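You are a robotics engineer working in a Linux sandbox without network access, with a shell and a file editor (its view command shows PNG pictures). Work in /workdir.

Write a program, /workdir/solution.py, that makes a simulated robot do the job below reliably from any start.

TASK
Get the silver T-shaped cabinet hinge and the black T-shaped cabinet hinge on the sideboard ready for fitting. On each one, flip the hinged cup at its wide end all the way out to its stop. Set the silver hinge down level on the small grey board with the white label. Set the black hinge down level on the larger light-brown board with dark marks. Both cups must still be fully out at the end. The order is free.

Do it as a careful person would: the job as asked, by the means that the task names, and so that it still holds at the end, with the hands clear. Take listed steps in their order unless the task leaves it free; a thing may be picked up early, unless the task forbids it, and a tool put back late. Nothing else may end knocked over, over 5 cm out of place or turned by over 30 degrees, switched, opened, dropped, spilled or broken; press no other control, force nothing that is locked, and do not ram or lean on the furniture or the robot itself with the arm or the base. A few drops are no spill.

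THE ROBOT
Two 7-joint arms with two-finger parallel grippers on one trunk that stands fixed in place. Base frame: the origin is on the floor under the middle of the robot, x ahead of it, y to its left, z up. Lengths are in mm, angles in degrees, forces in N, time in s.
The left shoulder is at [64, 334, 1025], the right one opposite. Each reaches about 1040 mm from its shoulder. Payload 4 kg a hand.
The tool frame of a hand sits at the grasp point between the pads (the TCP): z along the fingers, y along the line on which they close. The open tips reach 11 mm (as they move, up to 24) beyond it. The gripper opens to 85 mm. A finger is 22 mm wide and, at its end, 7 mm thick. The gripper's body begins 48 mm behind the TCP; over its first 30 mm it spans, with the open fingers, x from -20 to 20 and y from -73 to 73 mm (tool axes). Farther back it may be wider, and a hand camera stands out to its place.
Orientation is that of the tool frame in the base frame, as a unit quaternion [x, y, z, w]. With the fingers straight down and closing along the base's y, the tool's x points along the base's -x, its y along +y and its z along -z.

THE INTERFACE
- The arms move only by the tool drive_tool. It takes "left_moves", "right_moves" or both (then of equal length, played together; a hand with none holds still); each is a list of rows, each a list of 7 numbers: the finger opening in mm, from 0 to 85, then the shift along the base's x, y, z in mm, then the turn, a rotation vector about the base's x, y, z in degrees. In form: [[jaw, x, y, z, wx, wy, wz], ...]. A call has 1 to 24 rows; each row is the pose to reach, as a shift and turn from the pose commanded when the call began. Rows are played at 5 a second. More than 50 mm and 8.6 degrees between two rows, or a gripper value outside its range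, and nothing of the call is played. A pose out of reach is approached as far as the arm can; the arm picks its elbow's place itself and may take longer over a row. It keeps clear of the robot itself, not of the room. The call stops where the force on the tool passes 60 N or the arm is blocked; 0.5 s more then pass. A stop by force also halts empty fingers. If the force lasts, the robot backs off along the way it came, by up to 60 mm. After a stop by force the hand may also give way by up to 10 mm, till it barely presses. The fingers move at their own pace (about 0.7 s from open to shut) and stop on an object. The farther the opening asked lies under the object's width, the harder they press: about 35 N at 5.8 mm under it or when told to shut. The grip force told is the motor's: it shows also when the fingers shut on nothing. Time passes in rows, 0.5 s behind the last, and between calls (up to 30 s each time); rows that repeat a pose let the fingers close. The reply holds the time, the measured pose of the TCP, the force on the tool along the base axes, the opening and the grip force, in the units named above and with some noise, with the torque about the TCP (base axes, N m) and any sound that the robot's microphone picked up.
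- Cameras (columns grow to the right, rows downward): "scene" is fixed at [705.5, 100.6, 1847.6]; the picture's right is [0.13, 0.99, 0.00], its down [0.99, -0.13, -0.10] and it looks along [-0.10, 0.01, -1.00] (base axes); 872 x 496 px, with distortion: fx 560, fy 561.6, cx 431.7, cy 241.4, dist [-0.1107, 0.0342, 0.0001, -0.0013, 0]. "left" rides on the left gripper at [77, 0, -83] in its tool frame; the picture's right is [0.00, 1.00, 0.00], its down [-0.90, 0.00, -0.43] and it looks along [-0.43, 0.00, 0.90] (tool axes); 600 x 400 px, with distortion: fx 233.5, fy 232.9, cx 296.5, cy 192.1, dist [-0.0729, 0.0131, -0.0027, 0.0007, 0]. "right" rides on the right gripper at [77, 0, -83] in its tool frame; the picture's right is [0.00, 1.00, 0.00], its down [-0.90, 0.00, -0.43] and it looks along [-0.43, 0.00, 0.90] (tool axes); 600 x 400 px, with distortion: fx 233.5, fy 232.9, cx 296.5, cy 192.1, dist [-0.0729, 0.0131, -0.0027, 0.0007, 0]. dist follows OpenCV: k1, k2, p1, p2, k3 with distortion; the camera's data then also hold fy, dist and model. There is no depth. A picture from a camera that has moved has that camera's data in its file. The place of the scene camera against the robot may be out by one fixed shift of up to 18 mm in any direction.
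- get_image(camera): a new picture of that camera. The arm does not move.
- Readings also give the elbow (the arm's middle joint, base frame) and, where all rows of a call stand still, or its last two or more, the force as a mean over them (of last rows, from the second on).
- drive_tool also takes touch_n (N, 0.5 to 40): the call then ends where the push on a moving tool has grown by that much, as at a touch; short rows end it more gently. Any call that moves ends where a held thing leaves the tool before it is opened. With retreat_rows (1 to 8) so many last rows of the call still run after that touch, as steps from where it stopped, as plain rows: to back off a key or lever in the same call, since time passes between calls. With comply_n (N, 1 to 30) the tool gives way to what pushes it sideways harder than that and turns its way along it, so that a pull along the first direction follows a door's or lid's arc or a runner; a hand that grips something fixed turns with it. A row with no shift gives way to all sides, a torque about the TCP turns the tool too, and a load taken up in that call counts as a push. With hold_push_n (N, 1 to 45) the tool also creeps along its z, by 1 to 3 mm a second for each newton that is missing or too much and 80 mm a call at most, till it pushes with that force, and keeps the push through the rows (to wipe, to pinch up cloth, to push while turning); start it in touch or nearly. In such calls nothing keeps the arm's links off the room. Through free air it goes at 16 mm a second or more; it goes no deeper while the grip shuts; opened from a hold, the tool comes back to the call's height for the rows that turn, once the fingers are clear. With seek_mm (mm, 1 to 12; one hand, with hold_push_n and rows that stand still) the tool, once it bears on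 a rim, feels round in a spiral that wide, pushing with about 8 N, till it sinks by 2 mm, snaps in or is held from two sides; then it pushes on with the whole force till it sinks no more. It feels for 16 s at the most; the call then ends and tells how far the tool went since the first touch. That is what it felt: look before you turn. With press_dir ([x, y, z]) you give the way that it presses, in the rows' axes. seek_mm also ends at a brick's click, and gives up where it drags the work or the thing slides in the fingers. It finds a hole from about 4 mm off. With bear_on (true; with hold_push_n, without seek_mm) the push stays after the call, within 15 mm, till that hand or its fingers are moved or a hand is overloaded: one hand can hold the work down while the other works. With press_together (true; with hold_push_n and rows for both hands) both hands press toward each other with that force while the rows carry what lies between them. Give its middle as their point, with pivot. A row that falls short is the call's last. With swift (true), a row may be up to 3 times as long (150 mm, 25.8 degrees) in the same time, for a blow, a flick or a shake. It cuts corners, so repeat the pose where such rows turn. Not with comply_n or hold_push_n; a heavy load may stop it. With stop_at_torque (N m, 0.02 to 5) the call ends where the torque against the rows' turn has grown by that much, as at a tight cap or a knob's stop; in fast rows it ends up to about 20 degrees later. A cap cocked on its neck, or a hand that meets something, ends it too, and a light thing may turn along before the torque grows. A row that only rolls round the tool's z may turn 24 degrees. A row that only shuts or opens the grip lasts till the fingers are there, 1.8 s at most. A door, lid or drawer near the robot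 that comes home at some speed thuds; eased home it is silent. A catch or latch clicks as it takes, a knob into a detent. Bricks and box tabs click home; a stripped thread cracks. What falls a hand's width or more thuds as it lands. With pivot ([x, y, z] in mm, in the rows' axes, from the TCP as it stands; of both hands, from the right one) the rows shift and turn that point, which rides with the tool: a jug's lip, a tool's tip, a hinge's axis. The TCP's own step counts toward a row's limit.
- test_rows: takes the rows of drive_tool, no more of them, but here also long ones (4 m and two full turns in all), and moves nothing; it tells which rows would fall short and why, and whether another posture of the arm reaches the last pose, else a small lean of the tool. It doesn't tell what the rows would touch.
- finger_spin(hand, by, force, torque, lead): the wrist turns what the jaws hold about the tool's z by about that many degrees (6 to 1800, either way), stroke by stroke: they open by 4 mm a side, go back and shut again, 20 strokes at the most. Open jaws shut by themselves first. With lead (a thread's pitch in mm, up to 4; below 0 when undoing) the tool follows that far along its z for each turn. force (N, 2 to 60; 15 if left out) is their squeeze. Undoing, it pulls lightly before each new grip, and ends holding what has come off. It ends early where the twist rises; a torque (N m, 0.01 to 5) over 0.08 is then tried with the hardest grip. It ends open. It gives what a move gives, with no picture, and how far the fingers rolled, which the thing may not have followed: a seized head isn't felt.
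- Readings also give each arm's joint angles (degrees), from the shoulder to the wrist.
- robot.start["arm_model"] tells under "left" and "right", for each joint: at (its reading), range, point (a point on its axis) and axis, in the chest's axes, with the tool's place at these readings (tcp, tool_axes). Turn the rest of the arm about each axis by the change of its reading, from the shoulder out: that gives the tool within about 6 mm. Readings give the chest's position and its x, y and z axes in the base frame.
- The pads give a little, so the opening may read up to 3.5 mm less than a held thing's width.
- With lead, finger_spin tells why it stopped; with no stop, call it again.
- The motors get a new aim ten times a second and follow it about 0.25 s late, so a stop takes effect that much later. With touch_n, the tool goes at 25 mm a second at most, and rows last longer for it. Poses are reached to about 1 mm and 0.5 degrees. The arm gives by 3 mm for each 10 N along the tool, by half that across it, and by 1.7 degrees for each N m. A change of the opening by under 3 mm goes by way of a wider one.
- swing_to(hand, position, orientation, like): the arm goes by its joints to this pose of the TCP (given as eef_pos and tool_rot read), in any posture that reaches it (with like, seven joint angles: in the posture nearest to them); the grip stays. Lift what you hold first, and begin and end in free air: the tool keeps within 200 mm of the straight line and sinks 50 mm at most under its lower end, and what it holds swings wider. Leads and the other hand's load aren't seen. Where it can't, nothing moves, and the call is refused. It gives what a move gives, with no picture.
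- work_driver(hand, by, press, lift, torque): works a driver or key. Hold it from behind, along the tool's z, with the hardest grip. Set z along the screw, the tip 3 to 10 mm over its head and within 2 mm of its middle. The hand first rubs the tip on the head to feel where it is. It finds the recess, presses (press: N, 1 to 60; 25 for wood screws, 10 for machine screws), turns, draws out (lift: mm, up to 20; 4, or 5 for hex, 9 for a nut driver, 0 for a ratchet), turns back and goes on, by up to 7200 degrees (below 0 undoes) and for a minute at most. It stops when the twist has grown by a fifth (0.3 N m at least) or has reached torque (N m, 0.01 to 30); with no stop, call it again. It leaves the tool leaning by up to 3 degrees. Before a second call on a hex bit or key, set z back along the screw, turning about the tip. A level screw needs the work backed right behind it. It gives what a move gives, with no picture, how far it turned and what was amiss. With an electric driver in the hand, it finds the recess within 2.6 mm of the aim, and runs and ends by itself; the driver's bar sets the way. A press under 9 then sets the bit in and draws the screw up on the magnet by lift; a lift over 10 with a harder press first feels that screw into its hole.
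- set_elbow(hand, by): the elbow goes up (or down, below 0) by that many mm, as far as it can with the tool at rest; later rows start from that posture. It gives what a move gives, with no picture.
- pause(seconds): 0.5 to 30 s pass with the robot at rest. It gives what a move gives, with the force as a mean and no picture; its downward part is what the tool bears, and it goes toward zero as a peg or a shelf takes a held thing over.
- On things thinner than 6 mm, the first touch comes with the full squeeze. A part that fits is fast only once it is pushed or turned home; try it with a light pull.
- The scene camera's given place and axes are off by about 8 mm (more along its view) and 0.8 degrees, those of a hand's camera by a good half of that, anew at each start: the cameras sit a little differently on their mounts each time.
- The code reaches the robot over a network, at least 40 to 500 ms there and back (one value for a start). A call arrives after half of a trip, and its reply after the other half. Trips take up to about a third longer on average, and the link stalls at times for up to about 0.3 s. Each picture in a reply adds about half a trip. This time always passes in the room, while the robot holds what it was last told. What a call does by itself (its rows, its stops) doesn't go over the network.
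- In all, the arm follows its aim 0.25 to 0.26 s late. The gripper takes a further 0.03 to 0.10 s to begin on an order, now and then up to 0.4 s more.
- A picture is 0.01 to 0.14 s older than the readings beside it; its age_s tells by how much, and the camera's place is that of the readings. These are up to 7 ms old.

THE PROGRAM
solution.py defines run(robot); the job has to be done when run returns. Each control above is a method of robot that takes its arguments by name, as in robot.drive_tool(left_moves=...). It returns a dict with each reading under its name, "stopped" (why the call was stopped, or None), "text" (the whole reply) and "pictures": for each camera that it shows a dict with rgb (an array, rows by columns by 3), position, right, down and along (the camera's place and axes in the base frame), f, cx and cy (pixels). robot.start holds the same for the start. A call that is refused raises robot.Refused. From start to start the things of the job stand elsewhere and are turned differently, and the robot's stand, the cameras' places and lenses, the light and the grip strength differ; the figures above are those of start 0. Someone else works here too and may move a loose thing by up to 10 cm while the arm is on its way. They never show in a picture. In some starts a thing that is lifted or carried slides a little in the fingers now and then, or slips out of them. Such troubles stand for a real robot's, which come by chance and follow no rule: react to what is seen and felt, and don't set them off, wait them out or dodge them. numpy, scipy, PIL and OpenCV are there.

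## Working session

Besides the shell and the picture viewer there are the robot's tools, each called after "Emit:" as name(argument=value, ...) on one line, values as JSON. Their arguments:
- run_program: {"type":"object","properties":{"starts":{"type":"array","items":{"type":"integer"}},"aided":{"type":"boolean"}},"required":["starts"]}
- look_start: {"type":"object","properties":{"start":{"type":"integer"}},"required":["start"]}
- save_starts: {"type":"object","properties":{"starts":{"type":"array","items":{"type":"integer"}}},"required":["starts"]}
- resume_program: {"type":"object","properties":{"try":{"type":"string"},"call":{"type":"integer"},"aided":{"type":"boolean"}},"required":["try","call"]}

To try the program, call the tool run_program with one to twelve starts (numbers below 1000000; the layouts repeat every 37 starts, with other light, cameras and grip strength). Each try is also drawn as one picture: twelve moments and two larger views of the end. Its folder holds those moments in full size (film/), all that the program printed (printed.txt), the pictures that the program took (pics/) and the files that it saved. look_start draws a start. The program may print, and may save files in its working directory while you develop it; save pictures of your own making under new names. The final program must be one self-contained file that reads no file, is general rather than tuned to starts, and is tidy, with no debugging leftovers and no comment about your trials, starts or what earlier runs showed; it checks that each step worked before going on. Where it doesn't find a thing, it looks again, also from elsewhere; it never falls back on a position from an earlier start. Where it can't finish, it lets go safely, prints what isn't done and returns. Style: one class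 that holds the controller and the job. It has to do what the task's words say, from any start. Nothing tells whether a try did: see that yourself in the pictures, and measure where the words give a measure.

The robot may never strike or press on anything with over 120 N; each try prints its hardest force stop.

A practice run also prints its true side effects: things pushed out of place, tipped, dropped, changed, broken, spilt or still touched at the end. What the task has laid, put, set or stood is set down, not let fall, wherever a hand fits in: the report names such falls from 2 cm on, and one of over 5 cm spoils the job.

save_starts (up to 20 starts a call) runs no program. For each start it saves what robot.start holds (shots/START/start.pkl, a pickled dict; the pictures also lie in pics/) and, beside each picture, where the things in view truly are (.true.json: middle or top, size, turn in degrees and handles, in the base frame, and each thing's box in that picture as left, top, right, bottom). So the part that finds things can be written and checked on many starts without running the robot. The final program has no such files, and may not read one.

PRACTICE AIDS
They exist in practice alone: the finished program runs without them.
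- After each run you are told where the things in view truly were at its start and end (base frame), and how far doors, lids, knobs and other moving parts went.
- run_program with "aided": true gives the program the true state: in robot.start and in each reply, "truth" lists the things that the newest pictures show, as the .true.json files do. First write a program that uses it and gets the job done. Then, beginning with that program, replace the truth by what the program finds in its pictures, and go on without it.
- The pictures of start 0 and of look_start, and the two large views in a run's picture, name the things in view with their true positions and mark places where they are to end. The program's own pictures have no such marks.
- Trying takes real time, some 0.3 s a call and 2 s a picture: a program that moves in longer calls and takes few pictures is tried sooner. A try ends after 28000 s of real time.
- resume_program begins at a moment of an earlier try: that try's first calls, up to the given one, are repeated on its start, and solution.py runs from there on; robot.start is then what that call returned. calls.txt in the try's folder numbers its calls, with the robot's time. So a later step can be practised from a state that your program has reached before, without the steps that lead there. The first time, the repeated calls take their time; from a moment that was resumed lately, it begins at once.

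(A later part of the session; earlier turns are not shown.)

```bash
cd /workdir; cat dev/main_v8.py | sed -n 470,930p
```

```text
    def set_jaw(self, hand, opening):
        self.jaws[hand] = opening
        rows = [[float(opening)] + [0.0] * 6] * 3
        self.reading = self.robot.drive_tool(**{hand + "_moves": rows})

    def grips(self, hand, width):
        return abs(self.gap(hand) - width) < 4 and self.reading[hand + "_grasp_force"] > 5

    def rise(self, hand):
        """Bring an empty hand up and inward, to where it can swing freely."""
        for inward in (0.8, 2.0, 0.0):
            here = self.tool(hand)
            missing = self.top + FAR - here[2, 3]
            if missing < 10:
                return
            back = (self.chains[hand].shoulder - here[:3, 3])[:2]
            self.drive(hand, frame(*back * inward * missing / np.linalg.norm(back), missing) @ here)
        if self.tool(hand)[2, 3] < self.top + FAR - 30:
            raise RuntimeError(f"the {hand} hand cannot rise")

    def swing(self, hand, pose, joints):
        self.rise(hand)
        if self.gap(hand) < WIDE - 2:
            self.set_jaw(hand, WIDE)
        try:
            self.reading = self.robot.swing_to(
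                hand=hand, position=pose[:3, 3].tolist(), like=joints.tolist(),
                orientation=Rotation.from_matrix(pose[:3, :3]).as_quat().tolist())
        except self.robot.Refused:
            return False
        return self.is_at(hand, pose)

    def park(self, hand):
        """Put a hand out to its own side, clear of the other arm and of the scene camera's view."""
        if hand in self.parked:
            return
        x, y, _ = self.chains[hand].shoulder
        for bearing in SIDES[hand] * np.array([80.0, 60.0, 40.0]):
            pose = frame(x, y, self.top + 280, bearing) @ frame(330, roll=180)
            if self.swing(hand, pose, self.postures(hand, pose[None], 0)[0]):
                self.parked.add(hand)
                return
        raise RuntimeError(f"the {hand} hand cannot be moved aside")

    def take_up(self, plan):
        """Bring the plan's hand to the first pose of its path, the other hand out of the way."""
        for hand in SIDES:
            if hand != plan.hand:
                self.park(hand)
        self.parked.discard(plan.hand)
        if self.swing(plan.hand, plan.path[0], plan.joints):
            rows = {plan.hand + "_moves": self.rows(plan.hand, plan.path[1:])}
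            if "fall short" not in self.robot.test_rows(**rows)["text"]:
                return True
        self.failures.add((plan.hand, plan.key))
        return False

    # Vision

    def picture(self, camera):
        """A new picture with its camera's data; its colours are lightness, warmth and green."""
        if camera in SIDES:
            self.reading = self.robot.pause(seconds=0.5)
        return self.read_view(camera, self.robot.get_image(camera=camera)["pictures"][camera])

    def read_view(self, camera, shot):
        rgb = blurred(shot["rgb"], 0.6)
        mix = np.array([[1 / 3, 1 / 3, 1 / 3], [1, 0, -1], [-0.5, 1, -0.5]], np.float32)
        view = SimpleNamespace(
            eye=np.array(shot["position"]) + self.scene_shift, gripper=[], dist=shot["dist"],
            axes=np.array([shot["right"], shot["down"], shot["along"]]),
            focal=np.array([shot["f"], shot["fy"]]), centre=np.array([shot["cx"], shot["cy"]]),
            tint=np.log(rgb + 6) @ mix.T)
        if camera in SIDES:
            tool = self.tool(camera)
            view.eye, view.axes = CAMERA_MOUNT, view.axes @ tool[:3, :3]
            if self.mount_fits[camera] < 0.9 and self.gap(camera) > WIDE - 2:
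                self.calibrate(camera, view)
            view = self.remounted(view, self.mounts.get(camera, np.zeros(6)))
            view.eye, view.axes = moved(tool, view.eye)[0], view.axes @ tool[:3, :3].T
            view.gripper = [moved(tool, part) for part in gripper_solids(self.gap(camera))]
        view.tint = view.tint - self.table_tint(view)
        return view

    @staticmethod
    def remounted(view, change):
        return SimpleNamespace(**{**vars(view), "eye": view.eye + change[:3],
                                  "axes": view.axes @ turned(change[3:]).T})

    def calibrate(self, hand, view):
        """Find how a hand camera really sits, from the dark outline of its open gripper."""
        edges = np.vstack([GRIPPER_EDGES, GRIPPER_EDGES[:, ::-1] * (1, -1, 1)])
        share = np.linspace(0, 1, 6)[:, None, None]
        points = (edges[:, 0] * (1 - share) + edges[:, 1] * share).reshape(-1, 3)
        along = np.tile(edges[:, 0] - edges[:, 1], (len(share), 1))
        normals = outward(pixels(view, points + along / 100) - pixels(view, points))
        light = np.exp(view.tint[..., 0])
        light = np.clip(light / np.percentile(light, 60), self.backdrops[hand], 1)
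        self.backdrops[hand] = light
        shifts = box(*[np.arange(-15, 15.1, 1.2)] * 3)
        places = pixels(view, points - shifts[:, None])
        contrast = sample(light, places + 2.5 * normals) - sample(light, places - 2.5 * normals)
        change = np.append(shifts[contrast.mean(1).argmax()], np.zeros(3))
        spread = np.array([6, 6, 6, 0.4, 0.4, 0.4])
        for reach in (4, 2):
            offsets = np.arange(-reach, reach + 0.01, 0.1)
            places = pixels(self.remounted(view, change), points)
            lines = places[:, None] + offsets[:, None] * normals[:, None]
            rise = (sample(light, lines + 0.8 * normals[:, None])
                    - sample(light, lines - 0.8 * normals[:, None]))
            offset, strength = best_steps(rise, offsets)
            found, seen = places + offset[:, None] * normals, places[:, 1] < len(light) - 4
            weight = seen & (strength > 0.12)

            def misfit(change):
                miss = ((pixels(self.remounted(view, change), points) - found) * normals).sum(1)
                return np.append(miss * weight, 0.7 * change / spread)

            change = least_squares(misfit, change, loss="soft_l1", f_scale=0.4).x
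        on_edge = weight & (np.abs(misfit(change)[:-6]) < 0.8)
        hits, counts = np.reshape([on_edge, seen], (2, len(share), 2, -1)).sum((1, 3))
        worse_half = (hits / counts).min()
        if worse_half > self.mount_fits[hand]:
            self.mounts[hand], self.mount_fits[hand] = change, worse_half

    def map_points(self, stride=1):
        cells = np.moveaxis(np.indices(MAP_SHAPE), 0, -1)[::stride, ::stride]
        points = np.dstack([MAP_CORNER + MAP_CELL * cells, np.full(cells.shape[:2], self.top)])
        return points + self.scene_shift

    def table_tint(self, view):
        """The sideboard's colour in this picture: the commonest one of light, even places."""
        points = self.map_points(4)
        wanted = in_sight(view, points)
        if self.bare is not None and (wanted & self.bare[::4, ::4]).sum() > 50:
            wanted &= self.bare[::4, ::4]
        tints = sample(view.tint, pixels(view, points))
        grain = cv2.morphologyEx(tints[..., 0], cv2.MORPH_GRADIENT, np.ones((5, 5), np.uint8))
        tints, weight = tints[wanted], (np.exp(2 * tints[..., 0]) / (grain + 0.05) ** 2)[wanted]
        counts, bins = np.histogram(tints[:, 1], np.arange(-1, 1.5, 0.01), weights=weight)
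        commonest = bins[np.convolve(counts, np.hanning(9), "same").argmax()]
        return np.median(tints[np.abs(tints[:, 1] - commonest) < 0.06], axis=0)

    def likeness(self, name, view):
        """From 0 to 1, how well each pixel's colour against the sideboard's suits a thing."""
        light, warmth = view.tint[..., 0], view.tint[..., 1]
        if name == "brown board":
            return ramp(warmth, 0.06, 0.26)
        if name == "black hinge":
            return ramp(light + warmth, -0.45, -1.15)
        like = ramp(warmth, -0.02, -0.19) * ramp(light, -1.2, -0.8)
        if name == "silver hinge" and "grey board" in self.things:
            corners = solids_of("grey board", self.things["grey board"])[0]
            if in_sight(view, corners).any():
                face = np.zeros(light.shape, np.uint8)
                cv2.fillConvexPoly(face, cv2.convexHull(np.int32(pixels(view, corners))), 1)
                face = cv2.dilate(face, np.ones((7, 7), np.uint8)) > 0
                blue = np.percentile(warmth[face], 20)
                if blue < -0.2:  # on the bluish board, silver is the warmer colour
                    like[face] *= ramp(warmth - blue, 0.03, 0.1)[face]
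        return like

    def covers(self, name):
        """The solids of the hinges that may hide a thing or be taken for it."""
        hinges = self.things.keys() & BOARD_OF.keys() - {name}
        return [solid for hinge in hinges for solid in solids_of(hinge, self.things[hinge])]

    def search(self, name, view, guess, radius, yaws):
        """Yields scores and states near the guess that suit the picture, apart and best first."""
        size = max(BOARD_SIZE.get(name, (100,)))
        cell = max(size / 60, 1.2 * np.linalg.norm(view.eye - guess[:3]) / view.focal[0])
        level = guess[2] + (BOARD_SIZE[name][2] if name in BOARD_SIZE else 12)
        half = int(0.7 * size / cell)
        span = half + (np.ones(2) * radius / cell).astype(int)
        grid = np.moveaxis(np.indices(2 * span + 1), 0, -1) - span
        points = np.dstack([guess[:2] + cell * grid, np.full(grid.shape[:2], level)])
        places = pixels(view, points)
        seen = in_sight(view, points, self.covers(name)).astype(np.uint8)
        seen = cv2.erode(seen, np.ones((5, 5), np.uint8))
        steps = np.gradient(blurred(-3.5 * sample(self.likeness(name, view), places), 1.3))
        slope = np.gradient(sample(view.tint, places)[..., 0])
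        slope = (slope[0] + 1j * slope[1]) ** 2
        slope = slope / (np.abs(slope) + 0.06 ** 2)
        grain = blurred(np.dstack([slope.real, slope.imag]), 1.0)
        evidence = np.dstack([*steps, grain]) * seen[..., None]
        middles = points[half:-half, half:-half]
        scores, turns = np.full((2, *middles.shape[:2]), -9.0)
        for yaw in yaws:
            solids = solids_of(name, np.array([*guess[:3], yaw, *guess[4:]]))
            weights, directions = outline(view, solids, 1.5 * cell)
            ends = np.stack([weights, weights + directions / 100]) @ np.vstack(solids) - view.eye
            flat = view.eye[:2] + ends[..., :2] * (level - view.eye[2]) / ends[..., 2:]
            normals = -outward(flat[1] - flat[0])
            doubled = 0.6 * (normals @ (1, 1j)) ** 2
            cells = np.clip(np.rint((flat[0] - guess[:2]) / cell).astype(int) + half, 0, 2 * half)
            stencil = np.zeros((2 * half + 1, 2 * half + 1, 4), np.float32)
            np.add.at(stencil, tuple(cells.T), np.c_[normals, doubled.real, doubled.imag])
            score = cv2.matchTemplate(evidence, stencil, cv2.TM_CCORR) / len(cells)
            scores, turns = np.maximum(scores, score), np.where(score > scores, yaw, turns)
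        scores -= self.doubt(middles)
        apart = min(size / 2, np.max(radius) / 4)
        while True:
            peak = np.unravel_index(scores.argmax(), scores.shape)
            yield scores[peak], np.array([*middles[peak][:2], guess[2], turns[peak], *guess[4:]])
            scores[np.linalg.norm(middles - middles[peak], axis=2) < apart] = -9.0

    def fit(self, name, view, state, spread):
        """Pull a thing's outline onto the picture's edges.

        spread tells how far each entry of the state may be out. Returns the state, the share of
        the visible outline that lies on edges, and the share of the outline that is visible.
        """
        prior, free, spread = state.copy(), np.flatnonzero(spread), np.array(spread)
        layers = np.dstack([view.tint, self.likeness(name, view)])
        pull = 0.4 if name == "silver hinge" else 1.0  # polished parts mirror what is round them
        for reach in (5, 3, 2):
            solids = solids_of(name, state)
            corners = np.vstack(solids)
            weights, directions = outline(view, solids, 3.0)
            visible = in_sight(view, weights @ corners, self.covers(name))
            if visible.sum() < 20:
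                return state, 0.0, visible.mean()
            weights, directions = weights[visible], directions[visible]
            places = pixels(view, weights @ corners)
            normals = outward(pixels(view, (weights + directions / 100) @ corners) - places)
            offsets = np.arange(-reach, reach + 0.01, 0.25)
            lines = places[:, None] + offsets[:, None] * normals[:, None]
            across, along = normals[:, None], outward(normals)[:, None]
            steps = np.mean([sample(layers, lines - across + shift * along)
                             - sample(layers, lines + across + shift * along)
                             for shift in (-2, 0, 2)], axis=0)
            shade = np.hypot(steps[..., 0], 1.5 * steps[..., 1])
            offset, strength = best_steps(pull * steps[..., 3] + np.tanh(shade / 0.4), offsets)
            found, trust = places + offset[:, None] * normals, np.clip(strength / 0.5, 0, 1)

            def misfit(values):
                state = prior.copy()
                state[free] = values
                miss = pixels(view, weights @ np.vstack(solids_of(name, state))) - found
                drift = (state - prior)[free] / spread[free]
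                return np.append((miss * normals).sum(1) * trust, drift)

            result = least_squares(misfit, state[free], loss="cauchy", f_scale=0.3 * reach,
                                   xtol=1e-5)
            state = prior.copy()
            state[free] = result.x
        on_edge = (np.abs(result.fun[:len(trust)]) < 1.3 * trust) & (strength > 0.2)
        return state, on_edge.mean(), visible.mean()

    def match(self, name, view, state):
        """How surely a thing is close to this state, and the state that fits it best there."""
        if name in BOARD_SIZE:
            flat = (9, 9, 0, 9, 0, 0, 0)
            state = self.fit(name, view, state, flat)[0]
            loose, on_edge, visible = self.fit(name, view, state, (20, 20, 20, 9, 0, 0, 0))
            state = self.fit(name, view, np.array([*loose[:2], state[2], *loose[3:]]), flat)[0]
        else:
            spread = [9, 9, 0, 9, 0, 0, 15]
            for _ in range(2):
                state, on_edge, visible = self.fit(name, view, self.settled(state), spread)
                if not 15 < state[6] < CUP_STOP:  # the cup is at one of its ends
                    state[6], spread[6] = CUP_STOP * (state[6] > 15), 0
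            bar = moved(frame(*state[:6]), box(np.linspace(-15, 40, 12), (-3, 3), (11,)))
            light = np.median(sample(view.tint, pixels(view, bar[None]))[..., 0])
            wrong_colour = light < -0.75 if name == "silver hinge" else light > -0.45
            if wrong_colour or abs(state[5]) > 120:
                return 0.0, state
            on_edge -= self.doubt(state[:3])
        state[3] = wrapped(state[3])
        return on_edge * (visible > 0.35), state

    def refined(self, name, view, rough):
        return next(self.search(name, view, rough, 15, rough[3] + np.array([-4, 0, 4])))

    def board_candidates(self, board, view, guess, radius):
        """Yields lists of likely states of a board near the guess, best first."""
        for _, rough in self.search(board, view, guess, radius, range(0, 180, 9)):
            score, state = self.refined(board, view, rough)
            yield [state] if score > 0.2 else []

    def hinge_candidates(self, hinge, view, guess, radius, rest):
        """The same for a hinge that lies in one of its ways, on the top or on a board."""
        areas, searches = [(*guess[:2], self.top, radius)], []
        for board in self.things.keys() & BOARD_SIZE:
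            reach = BOARD_SIZE[board][0] / 2
            if (np.abs(self.things[board] - guess)[:2] < reach + radius).all():
                areas.append((*self.things[board][:2], self.surface(board), reach))
        for x, y, z, reach in areas:
            start = np.array([x, y, z + rest[0], 0, *rest[1:], guess[6]])
            searches.append(self.search(hinge, view, start, reach, range(0, 360, 9)))
        for peaks in zip(*searches):
            found = [self.refined(hinge, view, self.settled(np.append(rough[:6], cup)))
                     for _, rough in peaks for cup in (0, 35, 70, CUP_STOP)]
            found.sort(key=first, reverse=True)
            yield [np.append(place, state[3:]) for score, state in found[:3] if score > 0.2
                   for place in moved(frame(*state[:6]), NUDGES)]

    def locate(self, name, view, guess, radius):
        """The state of a thing within a radius of the guess; None if the picture lacks it."""
        sureness, best = self.match(name, view, guess)
        sureness += 0.1  # things mostly are where they were left
        if name in BOARD_SIZE:
            sources = [self.board_candidates(name, view, guess, radius)]
        else:
            sources = [self.hinge_candidates(name, view, guess, radius, rest)
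                       for rest in (RESTS if guess[6] > 30 else RESTS[:1])]
        for number, source in enumerate(sources + 3 * sources[:1]):
            if sureness < (0.88 if number else 0.95):
                matches = [self.match(name, view, state) for state in next(source)]
                sureness, best = max([(sureness, best), *matches], key=first)
        return best if sureness > 0.72 else None

    def track(self, view, focus):
        """Measure the things in focus, and any other that is no longer where it was."""
        for name in THINGS:
            state = self.things[name]
            if name not in focus:
                if np.linalg.norm(view.eye - state[:3]) > 380:
                    continue
                _, on_edge, visible = self.fit(name, view, state, (5, 5, 0, 5, 0, 0, 0))
                if visible < 0.7 or on_edge > 0.5:
                    continue
            found = self.locate(name, view, state, 130)
            if found is None:
                self.unsure.add(name)
            else:
                self.things[name] = found
                self.unsure.discard(name)
        return not self.unsure.intersection(focus)

    # The sideboard

    def map_sideboard(self, view):
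        """Map the bare top, the other things on it, and how far inside its edges places lie."""
        points = self.map_points()
        tint = blurred(sample(view.tint, pixels(view, points)), 1.5)
        light, warmth, green = np.moveaxis(tint, -1, 0)
        wood = (light > -0.75) & (warmth > -0.11) & (warmth < 0.2) & (np.abs(green) < 0.05)
        self.mapped = in_sight(view, points)
        wood = np.uint8(wood & self.mapped)
        wide, narrow = (cv2.morphologyEx(wood, cv2.MORPH_OPEN, self.disc(r)) for r in (24, 4))
        if not wide.any():
            raise RuntimeError("the sideboard is not in view")
        labels = cv2.connectedComponents(narrow)[1] * wide
        self.bare = labels == 1 + np.bincount(labels.ravel())[1:].argmax()
        top = np.zeros(MAP_SHAPE, np.uint8)
        self.stamp(top, points[self.bare], 1)
        self.inland = self.room(top == 0) - self.room(top > 0)
        self.clutter = cv2.erode(top, self.disc(8)) & (1 - wood)

    def doubt(self, points):
        """What a sighting loses for lying beyond the sideboard's edge."""
        cells = self.cells(points)
        return 0.3 * ramp(self.inland[cells], -10, -50) * self.mapped[cells]

    def unclutter(self):
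        """Take the things of the job, which are modelled by themselves, off the clutter map."""
        known = np.zeros(MAP_SHAPE, np.uint8)
        for name, state in self.things.items():
            self.stamp(known, np.vstack(solids_of(name, state)), 1)
        self.clutter[cv2.dilate(known, self.disc(16)) > 0] = 0
        self.clutter = cv2.morphologyEx(self.clutter, cv2.MORPH_OPEN, self.disc(4))

    @staticmethod
    def disc(radius):
        size = 2 * int(round(radius / MAP_CELL)) + 1
        return cv2.getStructuringElement(cv2.MORPH_ELLIPSE, (size, size))

    def cells(self, points):
        index = np.rint(((points - self.scene_shift)[..., :2] - MAP_CORNER) / MAP_CELL).astype(int)
        return tuple(np.moveaxis(np.clip(index, 0, np.array(MAP_SHAPE) - 1), -1, 0))

    def stamp(self, image, points, value):
        cv2.fillConvexPoly(image, cv2.convexHull(np.int32(np.c_[self.cells(points)[::-1]])), value)

    def heights(self, margin, without=None):
        """How high things stand over the top, each widened by a margin."""
        heights = np.float32(self.clutter) * CLUTTER_HEIGHT
        solids = [solid for name, state in self.things.items() if name != without
                  for solid in solids_of(name, state)]
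        for solid in sorted(solids, key=lambda solid: solid[:, 2].max()):
            self.stamp(heights, solid, solid[:, 2].max() - self.top)
        return cv2.dilate(heights, self.disc(margin))

    def is_clear(self, heights, poses, skin):
        points = moved(np.asarray(poses), skin)
        points = points[points[..., 2] < self.top + 70]
        return (points[:, 2] - self.top > heights[self.cells(points)] + 1.5).all()

    @staticmethod
    def room(blocked):
        """The distance from each cell to the nearest blocked one."""
        return MAP_CELL * cv2.distanceTransform(np.uint8(~blocked), cv2.DIST_L2, 5)

    def surface(self, board):
        return self.top + BOARD_SIZE[board][2]

    def margin_on(self, board, points):
        """How far points lie inside a board's outline."""
        local = moved(np.linalg.inv(frame(*self.things[board][:4])), points)
        return (np.array(BOARD_SIZE[board][:2]) / 2 - np.abs(local[..., :2])).min(-1)

    def settled(self, state):
        """A hinge's state at rest: with its weight as low as the top and the boards allow."""
        points, floor = supports(state[6]), self.top
        for board in self.things.keys() & BOARD_SIZE:
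            over = self.margin_on(board, moved(frame(*state[:6]), points)) > 2.5
            floor = np.where(over, self.surface(board), floor)
        attitude, lift = frame(roll=rest_of(state)[2]), 0.0
        weight = (*moved(attitude, CENTRE_OF_MASS)[0, :2], 1)
        for _ in range(2):
            x, y, z = moved(attitude, points).T
            *slopes, lift = linprog(weight, -np.c_[x, y, np.ones(len(x))], z - floor,
                                    bounds=[(-0.5, 0.5), (-0.5, 0.5), (None, None)]).x
            pitch, roll = np.degrees(np.arctan(slopes)) * (-1, 1)
            attitude = frame(pitch=pitch, roll=roll) @ attitude
        _, pitch, roll = Rotation.from_matrix(attitude[:3, :3]).as_euler("ZYX", degrees=True)
        return np.array([*state[:2], lift, state[3], pitch, roll, state[6]])

    # Planning

    def choose(self, options, fits=lambda option: True):
        """The cheapest option that fits and whose path an arm can follow, with arm and posture."""
        if not options:
            return None
        paths, ranked = np.array([option.path for option in options]), []
        for hand, swivel in product(SIDES, (0, 35)):
            stretch = self.stretch(hand, paths).max(1)
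            near = np.flatnonzero(stretch < 0.975)
            if len(near):
                joints = self.postures(hand, paths[near, 0], swivel)
                costs = (self.strain(hand, joints, paths[near]) + 8 * (hand in self.parked)
                         + 200 * np.maximum(stretch[near] - 0.9, 0)
                         + np.abs(joints - self.reading[hand + "_joint angles"]).sum(1) / 60
                         + np.maximum(-SIDES[hand] * paths[near, :, 1, 3].T, 0).max(0) / 15)
                ranked += [(cost + options[i].cost, i, hand, posture)
                           for cost, i, posture in zip(costs, near, joints) if np.isfinite(cost)]
        for _, i, hand, joints in sorted(ranked, key=first):
            if (hand, options[i].key) not in self.failures and fits(options[i]):
                return SimpleNamespace(**vars(options[i]), hand=hand, joints=joints)
        return None

    @staticmethod
    def option(path, cost, **details):
        """A way to do a step. The fourth pose of its path is where the work begins."""
        path = np.array(path)
        key = tuple(np.rint(np.append(path[3, :3, 3] / 8, path[3, :3, 0] * 6)))
        return SimpleNamespace(path=path, cost=cost, key=key, **details)

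    def plan_look(self, point):
        """A look at a point from as nearly above as an arm can manage."""
        options = []
        for chain, lean, yaw in product(self.chains.values(), (0, 20, 40, 55), range(0, 360, 30)):
            leaning = frame(yaw=heading(point - chain.shoulder), pitch=-lean)
            pose = frame(*point) @ look_from(leaning @ frame(yaw=yaw, roll=180), FAR)
            sight = moved(pose, CAMERA_MOUNT)[0] - point
            slant = np.degrees(np.arccos(sight[2] / np.linalg.norm(sight)))
            if slant < 50:
                options.append(self.option([pose] * 4, slant / 2))
        return self.choose(options)
```

```bash
cd /workdir; cat dev/main_v8.py | sed -n 930,1350p; cat /tmp/tv.txt
```

```text
        return self.choose(options)

    def plan_flip(self, hinge, state):
        """Strokes that flip a cup where the hinge lies, if it lies well and leaves room."""
        base = frame(*state[:6])
        ends = moved(base, BAR_ENDS)
        if state[2] > self.top + 1:
            rest = max(self.margin_on(board, ends).min() for board in BOARD_SIZE)
        else:
            rest = self.inland[self.cells(ends)].min() - 15
        if rest < 0 or np.abs(state[4:6]).max() > 1:
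            return None
        heights, skin, options = self.heights(6, hinge), hand_skin(FLANGE_GAP), []
        heights[heights > state[2] - self.top + 3] += 5
        for tilt, facing in product((-40, -30, -20, -10, 0, 10), (1, -1)):
            strokes = base @ flange_strokes(state[6], tilt, facing)
            path = way_in(base, astride(tilt + 20, facing), strokes[0, 0])
            path += [*strokes[0, ::8], *strokes[-1, ::8], frame(z=RETREAT) @ strokes[-1, -1]]
            camera_dip = max(facing * tilt, facing * (tilt + 38))
            if camera_dip < 29 and self.is_clear(heights, strokes, skin):
                options.append(self.option([*path, path[1]], abs(tilt + 20) / 3, step=self.flip,
                                           tilt=tilt, facing=facing))
        return self.choose(options)

    def plan_tip(self, hinge, state):
        """A push on the top of the flange that tips a hinge back onto its underside."""
        base = frame(*state[:2], state[2] - rest_of(state)[0], state[3])
        heights, options = self.heights(6, hinge), []
        for tilt, facing in LEANS:
            tips = frame(-22, np.sign(state[5]) * np.array([-26, 22]), 44)
            push = base @ tips @ astride(tilt, facing) @ frame(z=-tip_reach(TIPPING_GAP))
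            path = way_in(base, astride(tilt, facing), push[0])
            if self.is_clear(heights, push, hand_skin(TIPPING_GAP)):
                options.append(self.option([*path, *push, path[1]], abs(tilt) / 4, step=self.tip))
        return self.choose(options)

    def route(self, heights, start, goal):
        """Hinge poses from start to goal: low, round what is tall, and away from the edges."""
        share = np.linspace(0, 1, 7)[:, None]
        across = np.cross((0, 0, 1), goal[:3] - start[:3])
        ways = (start[:4] + share * (goal - start)[:4] + np.array([0, -1, 1, -2, 2])[:, None, None]
                * share * (1 - share) * np.append(0.7 * across, 0))
        cells = self.cells(ways[..., :3])
        ways[..., 2] = heights[cells]
        cost = (heights[cells] + 2 * np.maximum(60 - self.inland[cells], 0)).sum(1)
        way = ways[np.argmin(cost + (0, 25, 25, 70, 70))]
        way[:, 2] = self.top + np.maximum(way[:, 2] + CARRY_CLEARANCE, CARRY_HEIGHT)
        return frame(*way.T)

    def grips_on(self, hinge, state):
        """For each lean of the hand, the best hold on a hinge that leaves its neighbours alone."""
        base, around, grips = frame(*state[:6]), self.heights(3, hinge), []
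        cup = np.vstack(solids_of(hinge, np.append(np.zeros(6), state[6]))[2:])
        for holds, (tilt, facing) in product((holds_astride, holds_from_side), LEANS):
            for grip, width, gap, cost in holds(state[6], tilt, facing):
                skin = moved(grip, hand_skin(gap))
                in_cup = ((skin > cup.min(0) - 4) & (skin < cup.max(0) + 4)).all(1).any()
                if (min(self.stretch(hand, base @ grip) for hand in SIDES) < 1 and not in_cup
                        and self.is_clear(around, base, skin)):
                    cost += abs(tilt) / 4 + max(facing * tilt, 0) / 3
                    grips.append(SimpleNamespace(grip=grip, width=width, gap=gap, cost=cost))
                    break
        return grips

    def plan_carry(self, hinge, state, goals):
        """A hold on a hinge and a way to one of the goals, each a place, a yaw and a cost."""
        base, apart, below = frame(*state[:6]), self.heights(6, hinge), self.heights(80, hinge)
        grips, options = self.grips_on(hinge, state), []
        for *place, yaw, goal_cost in goals if grips else ():
            short = wrapped(yaw - state[3])
            for turn in [short] + [short - 360 * np.sign(short)] * int(abs(short) > 120):
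                goal = np.array([*place, state[3] + turn, 0, 0, state[6]])
                route, end = self.route(below, state, goal), frame(*goal[:4])
                for way in grips:
                    pose = base @ way.grip
                    path = [*way_in(base, way.grip, pose), pose, *route @ way.grip,
                            end @ way.grip, *way_in(end, way.grip, end @ way.grip)[:0:-1]]
                    cost = way.cost + goal_cost + abs(turn) / 30
                    options.append(self.option(path, cost, step=self.carry, way=way, goal=goal,
                                               turn=turn))
        return self.choose(options, lambda option: self.is_clear(
            apart, option.path[4:], hand_skin(option.way.gap)))

    def board_goals(self, hinge):
        """Ways for a hinge to lie on its board: best in the middle and along it."""
        board = BOARD_OF[hinge]
        state, (length, width, _) = self.things[board], BOARD_SIZE[board]
        inward = -state[:2] / np.linalg.norm(state[:2]) * max(width / 2 - 42, 0)
        across = 14 if length < 120 else 0
        return [(*state[:2] + share * inward, self.surface(board), state[3] + turn,
                 across * abs(np.sin(np.radians(turn))) + 40 * share)
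                for turn in range(0, 360, 20) for share in (0, 1)[:1 + inward.any()]]

    def plan_detour(self, hinge):
        """A carry to a free spot from which the next step of the job can be done."""
        state, board = self.things[hinge], self.things[BOARD_OF[hinge]]
        spots = self.map_points(10).reshape(-1, 3)
        room = self.room((self.inland < 0) | (self.heights(0, hinge) > 0))[self.cells(spots)]
        shoulders = np.array([chain.shoulder for chain in self.chains.values()])
        spans = np.linalg.norm(spots[:, None] - shoulders, axis=2)
        taker, giver = (np.linalg.norm(shoulders - thing[:3], axis=1).argmin()
                        for thing in (board, state))
        costs = (np.linalg.norm(spots - state[:3], axis=1) / 4 + 4 * np.maximum(110 - room, 0)
                 + np.abs(spans.min(1) - EASY_REACH)
                 + np.maximum(spans[:, [taker, giver]] - EASY_REACH - 90, 0).sum(1))
        costs[room < 60] = np.inf
        tried = self.used_spots[-3:]
        for aside in (0, 0, 60, -60, 0, 90, -90, 0):
            for spot in tried:
                costs[np.linalg.norm(spots - spot, axis=1) < 70] = np.inf
            if np.isinf(costs.min()):
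                break
            spot = spots[costs.argmin()]
            tried.append(spot)
            goals = [(*spot, heading(shoulders[taker] - spot) + aside + turn, abs(turn) / 3)
                     for turn in range(-180, 180, 30)]
            plan = self.plan_carry(hinge, state, goals)
            if plan and self.plan_next(hinge, plan.goal):
                self.used_spots.append(spot)
                return plan
        return None

    def plan_next(self, hinge, state):
        """The next step for a hinge in this state, if it can be done right there."""
        real, self.things[hinge] = self.things[hinge], state
        if abs(state[5]) > 60 or 28 < abs(state[5]) < 34:  # on its side, or leaning on a wing
            plan = self.plan_tip(hinge, state)
        elif self.is_out(hinge):
            plan = self.plan_carry(hinge, state, self.board_goals(hinge))
        else:
            plan = self.plan_flip(hinge, state)
        self.things[hinge] = real
        return plan

    # Looking

    def looks_at(self, point, count):
        """Hand camera pictures of a place, each from elsewhere than those before it."""
        for _ in range(count + 3):
            plan = self.plan_look(point) if count else None
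            if plan is None:
                return
            if self.take_up(plan):
                view = self.picture(plan.hand)
                if plan.hand in self.mounts:
                    count -= 1
                    yield view
                self.failures.add((plan.hand, plan.key))

    def wide_views(self):
        """Pictures that cover the sideboard, each with the middle and radius of its part."""
        for hand in SIDES:
            self.park(hand)
        view = self.picture("scene")
        if self.bare is None:
            self.map_sideboard(view)
        top = self.map_points()[self.inland > 0]
        yield view, (top.min(0) + top.max(0)) / 2, np.ptp(top, axis=0)[:2] / 2 + 30
        places = self.map_points(110)[self.inland[::110, ::110] > -60]
        for place in sorted(places, key=np.linalg.norm):
            for view in self.looks_at(place, 1):
                yield view, place, 200

    def overviews(self, names):
        """Search the sideboard picture by picture. Yields each time that all things were found."""
        missing = list(names)
        for view, middle, radius in self.wide_views():
            for name in missing[:]:
                cup = self.things[name][6] if name in self.things else 0
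                found = self.locate(name, view, np.array([*middle, 0, 0, 0, cup]), radius)
                if found is not None:
                    self.things[name] = found
                    missing.remove(name)
            if not missing:
                yield
                missing = list(names)
        raise RuntimeError(f"the {missing[0]} cannot be found")

    def inspect(self, name):
        """Measure a thing from close by, searching the sideboard if it is gone; gives the view."""
        search = self.overviews([name])
        while True:
            for view in self.looks_at(self.things[name][:3], 2):
                if self.track(view, [name]):
                    return view
            next(search)

    def survey(self):
        """Find the things, measure the height of the top and align the map with the hands."""
        for hand in SIDES:
            self.read_view(hand, self.robot.start["pictures"][hand])  # begins the calibration
        next(self.overviews(THINGS))
        self.unclutter()
        rough, levels, weights = dict(self.things), [], []
        for name in THINGS:
            view = self.inspect(name)
            if name in BOARD_SIZE:
                board, _, _ = self.fit(name, view, self.things[name], (30, 30, 30, 9, 0, 0, 0))
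                self.things[name] = board
                sight = view.eye - board[:3]
                slant = np.linalg.norm(sight[:2]) / sight[2]
                levels.append(board[2])
                weights.append(1 / (1 + (4 * slant) ** 2))
                self.top = np.average(levels, weights=weights)
                for state in self.things.values():
                    state[2] = self.top
        self.scene_shift[:2] = np.median([self.things[n] - rough[n] for n in THINGS], axis=0)[:2]
        self.unclutter()

    def look_closely(self, hand, *names):
        """Measure things from where the hand is. True if each is about where it was thought."""
        before = dict(self.things)
        view = self.picture(hand)
        if hand not in self.mounts:
            self.unsure.update(names)
            return False
        self.track(view, names)
        changes = np.array([self.things[name] - before[name] for name in THINGS])
        return (not self.unsure.intersection(names) and np.abs(changes[:, :3]).max() < 12
                and np.abs(wrapped(2 * changes[:, 3])).max() < 24)

    # The job

    def is_out(self, hinge):
        """Whether a cup was pressed to its stop and, once on its board, is seen to be there."""
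        fallen_back = self.is_placed(hinge) and self.things[hinge][6] < LOOKS_OUT[hinge]
        return hinge in self.at_stop and not fallen_back

    def is_placed(self, hinge):
        state, board = self.things[hinge], BOARD_OF[hinge]
        off_middle = np.linalg.norm((state - self.things[board])[:2])
        return bool(off_middle < 0.24 * BOARD_SIZE[board][1] and np.abs(state[4:6]).max() < 1
                    and abs(state[2] - self.surface(board)) < 3)

    def approach(self, hinge, plan):
        """Bring a hand close over a hinge. True if the plan still holds after a look from there."""
        if not self.take_up(plan):
            return False
        if self.drive(plan.hand, plan.path[1]):
            unmoved = self.look_closely(plan.hand, hinge)
            if hinge not in self.unsure:
                return unmoved
        self.failures.add((plan.hand, plan.key))
        return False

    def grasp(self, plan, pose, width):
        """Feel the way down to a pose and close the fingers. True if they hold that width."""
        self.drive(plan.hand, pose, pace=5, touch_n=5)
        if self.is_at(plan.hand, pose):
            self.set_jaw(plan.hand, 0)
            if self.grips(plan.hand, width):
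                return True
        print(f"The {plan.hand} hand missed its grip.")
        self.failures.add((plan.hand, plan.key))
        return False

    def withdraw(self, hand, opening, look, *names):
        """Let go, back off upward and look. True if the things are about where they should be."""
        self.set_jaw(hand, opening)
        self.drive(hand, frame(z=RETREAT) @ self.tool(hand), pace=20)
        self.jaws[hand] = WIDE
        self.drive(hand, look)
        return self.look_closely(hand, *names)

    def turn_cup(self, hinge, plan):
        """Turn a cup in strokes till the pads slip. Gives the last twist, or None if one fails."""
        hand, state = plan.hand, self.things[hinge]
        base = frame(*state[:6])
        strokes = base @ flange_strokes(state[6], plan.tilt, plan.facing)
        self.jaws[hand] = FLANGE_GAP
        self.drive(hand, frame(z=HOVER) @ strokes[0, 0])
        for number, stroke in enumerate(strokes):
            if number:
                self.set_jaw(hand, FLANGE_GAP)
            if not (self.grasp(plan, stroke[0], FLANGE_WIDTH) and self.drive(hand, *stroke[1:])
                    and self.grips(hand, FLANGE_WIDTH)):
                self.failures.add((hand, plan.key))
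                return None
            state[6] += (CUP_STOP - state[6]) / (len(strokes) - number)
        return -base[:3, 1] @ self.reading[hand + "_moment"]

    def flip(self, hinge, plan):
        """Turn a cup out, then look anew and press it on until its stop is felt."""
        if not self.approach(hinge, plan):
            return
        self.jolted.discard(hinge)
        for _ in range(3):
            pressing = self.things[hinge][6] >= LOOKS_OUT[hinge]
            twist = self.turn_cup(hinge, plan)
            unmoved = self.withdraw(plan.hand, FLANGE_GAP, plan.path[-1], hinge)
            if self.things[hinge][6] < LOOKS_OUT[hinge]:
                self.at_stop.discard(hinge)
            elif pressing and twist is not None:
                self.at_stop.add(hinge)
            if twist is None or not unmoved or pressing and twist > STOP_TWIST:
                return

    def tip(self, hinge, plan):
        """Tip a hinge that lies on its side or leans on a wing back onto its underside."""
        planned = self.things[hinge]
        if not self.approach(hinge, plan):
            return
        change = frame(*self.things[hinge][:4]) @ np.linalg.inv(frame(*planned[:4]))
        hover, start, end, look = change @ plan.path[2:]
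        self.jaws[plan.hand] = TIPPING_GAP
        if self.drive(plan.hand, hover) and self.drive(plan.hand, start, end, pace=4, touch_n=5):
            self.things[hinge] = self.settled(self.things[hinge] * (1, 1, 1, 1, 0, 0, 1))
        self.failures.add((plan.hand, plan.key))
        self.withdraw(plan.hand, TIPPING_GAP, look, hinge)

    def bring(self, hinge, plan, goal):
        """Carry the held hinge to over a goal. True if it got there."""
        start = self.things[hinge]
        route = self.route(self.heights(80, hinge), start, goal)
        arrived = self.drive(plan.hand, *route @ plan.way.grip, pace=25, twist=6)
        pose = self.tool(plan.hand) @ np.linalg.inv(plan.way.grip)
        midway = (start[3] + goal[3]) / 2
        yaw = midway + wrapped(heading(pose[:3, 0]) - midway)
        self.things[hinge] = np.array([*pose[:3, 3], yaw, 0, 0, start[6]])
        return arrived and self.grips(plan.hand, plan.way.width)

    def carry(self, hinge, plan):
        """Pick a hinge up and set it down at the plan's goal, following its board if that moved."""
        hand, way, board, goal = plan.hand, plan.way, BOARD_OF[hinge], plan.goal.copy()
        spot = self.things[board]
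        if not self.approach(hinge, plan):
            return
        start = self.things[hinge]
        goal[3] = start[3] + plan.turn + wrapped(goal[3] - start[3] - plan.turn)
        grip = frame(*start[:6]) @ way.grip
        self.jaws[hand] = way.gap
        self.drive(hand, frame(z=HOVER) @ grip)
        delivered = False
        if self.grasp(plan, grip, way.width):
            arrived = self.bring(hinge, plan, goal)
            if arrived and goal[2] > self.top:
                found = self.locate(board, self.picture(hand), spot, 130)
                if found is not None and np.linalg.norm(found[:2] - spot[:2]) > 3:
                    self.things[board] = found
                    goal[:2] += found[:2] - spot[:2]
                    arrived = self.bring(hinge, plan, goal)
            if not arrived and self.grips(hand, way.width):
                self.failures.add((hand, plan.key))
                self.bring(hinge, plan, start)
            self.things[hinge] = self.settled(self.things[hinge])
            delivered = self.grips(hand, way.width)
            if delivered:
                self.set_down(hand, frame(*self.things[hinge][:6]) @ way.grip)
            else:
                print(f"The {hinge} slipped out of the fingers.")
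                self.drive(hand, frame(z=25) @ self.tool(hand))
        if not delivered or way.width != BAR_WIDTH:
            self.jolted.add(hinge)
        look = frame(*self.things[hinge][:4]) @ look_from(way.grip, NEAR)
        self.withdraw(hand, way.gap, look, hinge, *[board] * self.is_placed(hinge))

    def set_down(self, hand, pose):
        """Lower a held hinge to the pose, and on until it bears on what is under it."""
        if self.drive(hand, frame(z=9) @ pose, pace=4, touch_n=8):
            self.drive(hand, frame(z=-25) @ pose, pace=1.2, touch_n=7)

    def prepare(self, hinge):
        """Work on a hinge step by step until it is done or no step is left."""
        for _ in range(14):
            for name in (hinge, BOARD_OF[hinge]):
                if name in self.unsure:
                    self.inspect(name)
            if self.is_out(hinge) and self.is_placed(hinge):
                plan = hinge in self.jolted and self.plan_flip(hinge, self.things[hinge])
            else:
                plan = self.plan_next(hinge, self.things[hinge]) or self.plan_detour(hinge)
            if not plan:
                return
            plan.step(hinge, plan)

    def undone(self):
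        return [hinge for hinge in BOARD_OF if hinge in self.unsure or hinge not in self.things
                or not (self.is_out(hinge) and self.is_placed(hinge))]

    def let_go(self, hand):
        """Set down whatever a hand still holds, and lift the hand off it."""
        if self.jaws[hand] == 0:
            self.drive(hand, frame(z=-80) @ self.tool(hand), pace=3, touch_n=8)
            self.set_jaw(hand, min(self.gap(hand) + 14, WIDE))
            self.drive(hand, frame(z=HOVER) @ self.tool(hand))

    def attempt(self, step, *details):
        """Take a step. If it cannot be finished, say why, let go and give False."""
        try:
            step(*details)
        except Exception as trouble:
            print(f"Trouble: {trouble}")
            for hand in SIDES:
                self.let_go(hand)
            return False
        return True

    def run(self):
        for _ in range(3 if self.attempt(self.survey) else 0):
            for hinge in self.undone():
                self.attempt(self.prepare, hinge)
            for hinge in BOARD_OF:
                self.attempt(self.inspect, hinge)
            if not self.undone():
                break
            self.failures.clear()
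        for hand in SIDES:
            self.attempt(self.park, hand)
        for hinge in self.undone():
            print(f"Not done: the {hinge} is not seen on the {BOARD_OF[hinge]} with its cup out.")


def run(robot):
    HingeJob(robot).run()
table 104 none 1 |dx|>3 8 rolled 0 cup [82. 84. 84. 84. 85. 88. 89. 90. 93. 94. 94. 94.] sure [0.   0.76 0.85 0.9 ] t 5.8
board 78 none 0 |dx|>3 4 rolled 0 cup [84. 88. 92. 93. 94. 94. 95. 95. 96. 96. 96. 96.] sure [0.73 0.8  0.85 0.88] t 5.2
```

```bash
for i in $(seq 1 56); do [ -f /tmp/bash_jobs.1000/80e4ceb1e34b/rc ] && break; sleep 10; done; cat /tmp/tv.txt; ps aux | grep t51 | head
```

```text
table 104 none 1 |dx|>3 8 rolled 0 cup [82. 84. 84. 84. 85. 88. 89. 90. 93. 94. 94. 94.] sure [0.   0.76 0.85 0.9 ] t 5.8
board 78 none 0 |dx|>3 4 rolled 0 cup [84. 88. 92. 93. 94. 94. 95. 95. 96. 96. 96. 96.] sure [0.73 0.8  0.85 0.88] t 5.2
agent     8725  0.0  0.0   4320  2668 ?        S    02:34   0:00 grep t51
```

```bash
for i in $(seq 1 56); do [ -f /tmp/bash_jobs.1000/80e4ceb1e34b/rc ] && break; sleep 10; done; cat /tmp/tv.txt; cat /workdir/dev/t51.py
```

```text
table 104 none 1 |dx|>3 8 rolled 0 cup [82. 84. 84. 84. 85. 88. 89. 90. 93. 94. 94. 94.] sure [0.   0.76 0.85 0.9 ] t 5.8
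board 78 none 0 |dx|>3 4 rolled 0 cup [84. 88. 92. 93. 94. 94. 95. 95. 96. 96. 96. 96.] sure [0.73 0.8  0.85 0.88] t 5.2
table 104 none 0 |dx|>3 3 rolled 0 cup [82. 91. 93. 94. 96. 96. 96. 97. 97. 97. 98. 98.] sure [0.6  0.67 0.82 0.89] t 9.0
board 78 none 0 |dx|>3 5 rolled 0 cup [84. 88. 92. 93. 94. 95. 95. 96. 96. 96. 96. 96.] sure [0.67 0.75 0.83 0.88] t 5.8
# silver hinges with the cup out: what locate gives from the guess that the program really had
from dev.off import *
import glob, multiprocessing as mp
cv2.setNumThreads(1)
n='silver hinge'
def one(f):
    o=load(f)
    if o['camera']=='scene' or n not in o['truth'] or n not in o['things'] or o['camera'] not in o['mounts'] or o['reading'][o['camera']+'_finger_gap']<60: return None
    t=o['truth'][n].copy()
    if not t[6]>97 or t[4]>1: return None
    j,v,o=replay(f)
    if np.linalg.norm(v.eye-t[:3])>300: return None
    so=solids_of(n,t); w,_=outline(v,so,3.0)
    if in_sight(v,w@np.vstack(so),j.covers(n)).mean()<0.9: return None
    t[2]+=j.top-920; rng=np.random.default_rng(sum(map(ord,f)))
    g=t+np.r_[rng.uniform(-5,5,2),0,rng.uniform(-3,3),0,0,0]; t0=time.time()
    r=j.locate(n,v,g,130)
    e=None if r is None else np.r_[(turned([0,0,-t[3]])@(r-t)[:3])[:2],wrapped(r[3]-t[3]),r[6],r[5]]
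    return f[5:-4],t[2]>930,e,0 if r is None else j.match(n,v,r.copy())[0],time.time()-t0
if __name__=='__main__':
    fs=sorted(glob.glob('runs/01[89]_*/shot*.pkl')+glob.glob('runs/02[045]_*/shot*.pkl'))
    with mp.Pool(2) as p: R=[r for r in p.map(one,fs,chunksize=6) if r]
    pickle.dump(R,open('tv%s.pkl'%main.TAIL_VOTES,'wb'))
    for b in (False,True):
        S=[r for r in R if r[1]==b]; E=np.array([r[2] for r in S if r[2] is not None])
        print('board' if b else 'table',len(S),'none',len(S)-len(E),'|dx|>3',(np.abs(E[:,0])>3).sum(),'rolled',(np.abs(E[:,4])>20).sum(),'cup',np.sort(E[:,3])[:12].round(),'sure',np.percentile([r[3] for r in S],[0,5,25,50]),'t %.1f'%np.mean([r[4] for r in S]))
```

```bash
cd /workdir; cp dev/main_v8.py main.py; cp main.py solution.py; python3 -m py_compile solution.py; awk 'length>100' solution.py | wc -l; grep -n "open(\|import os\|truth\|pickle" solution.py; python3 -m pyflakes solution.py 2>&1 | head
```

```text
0
python3.13: No module named pyflakes
```

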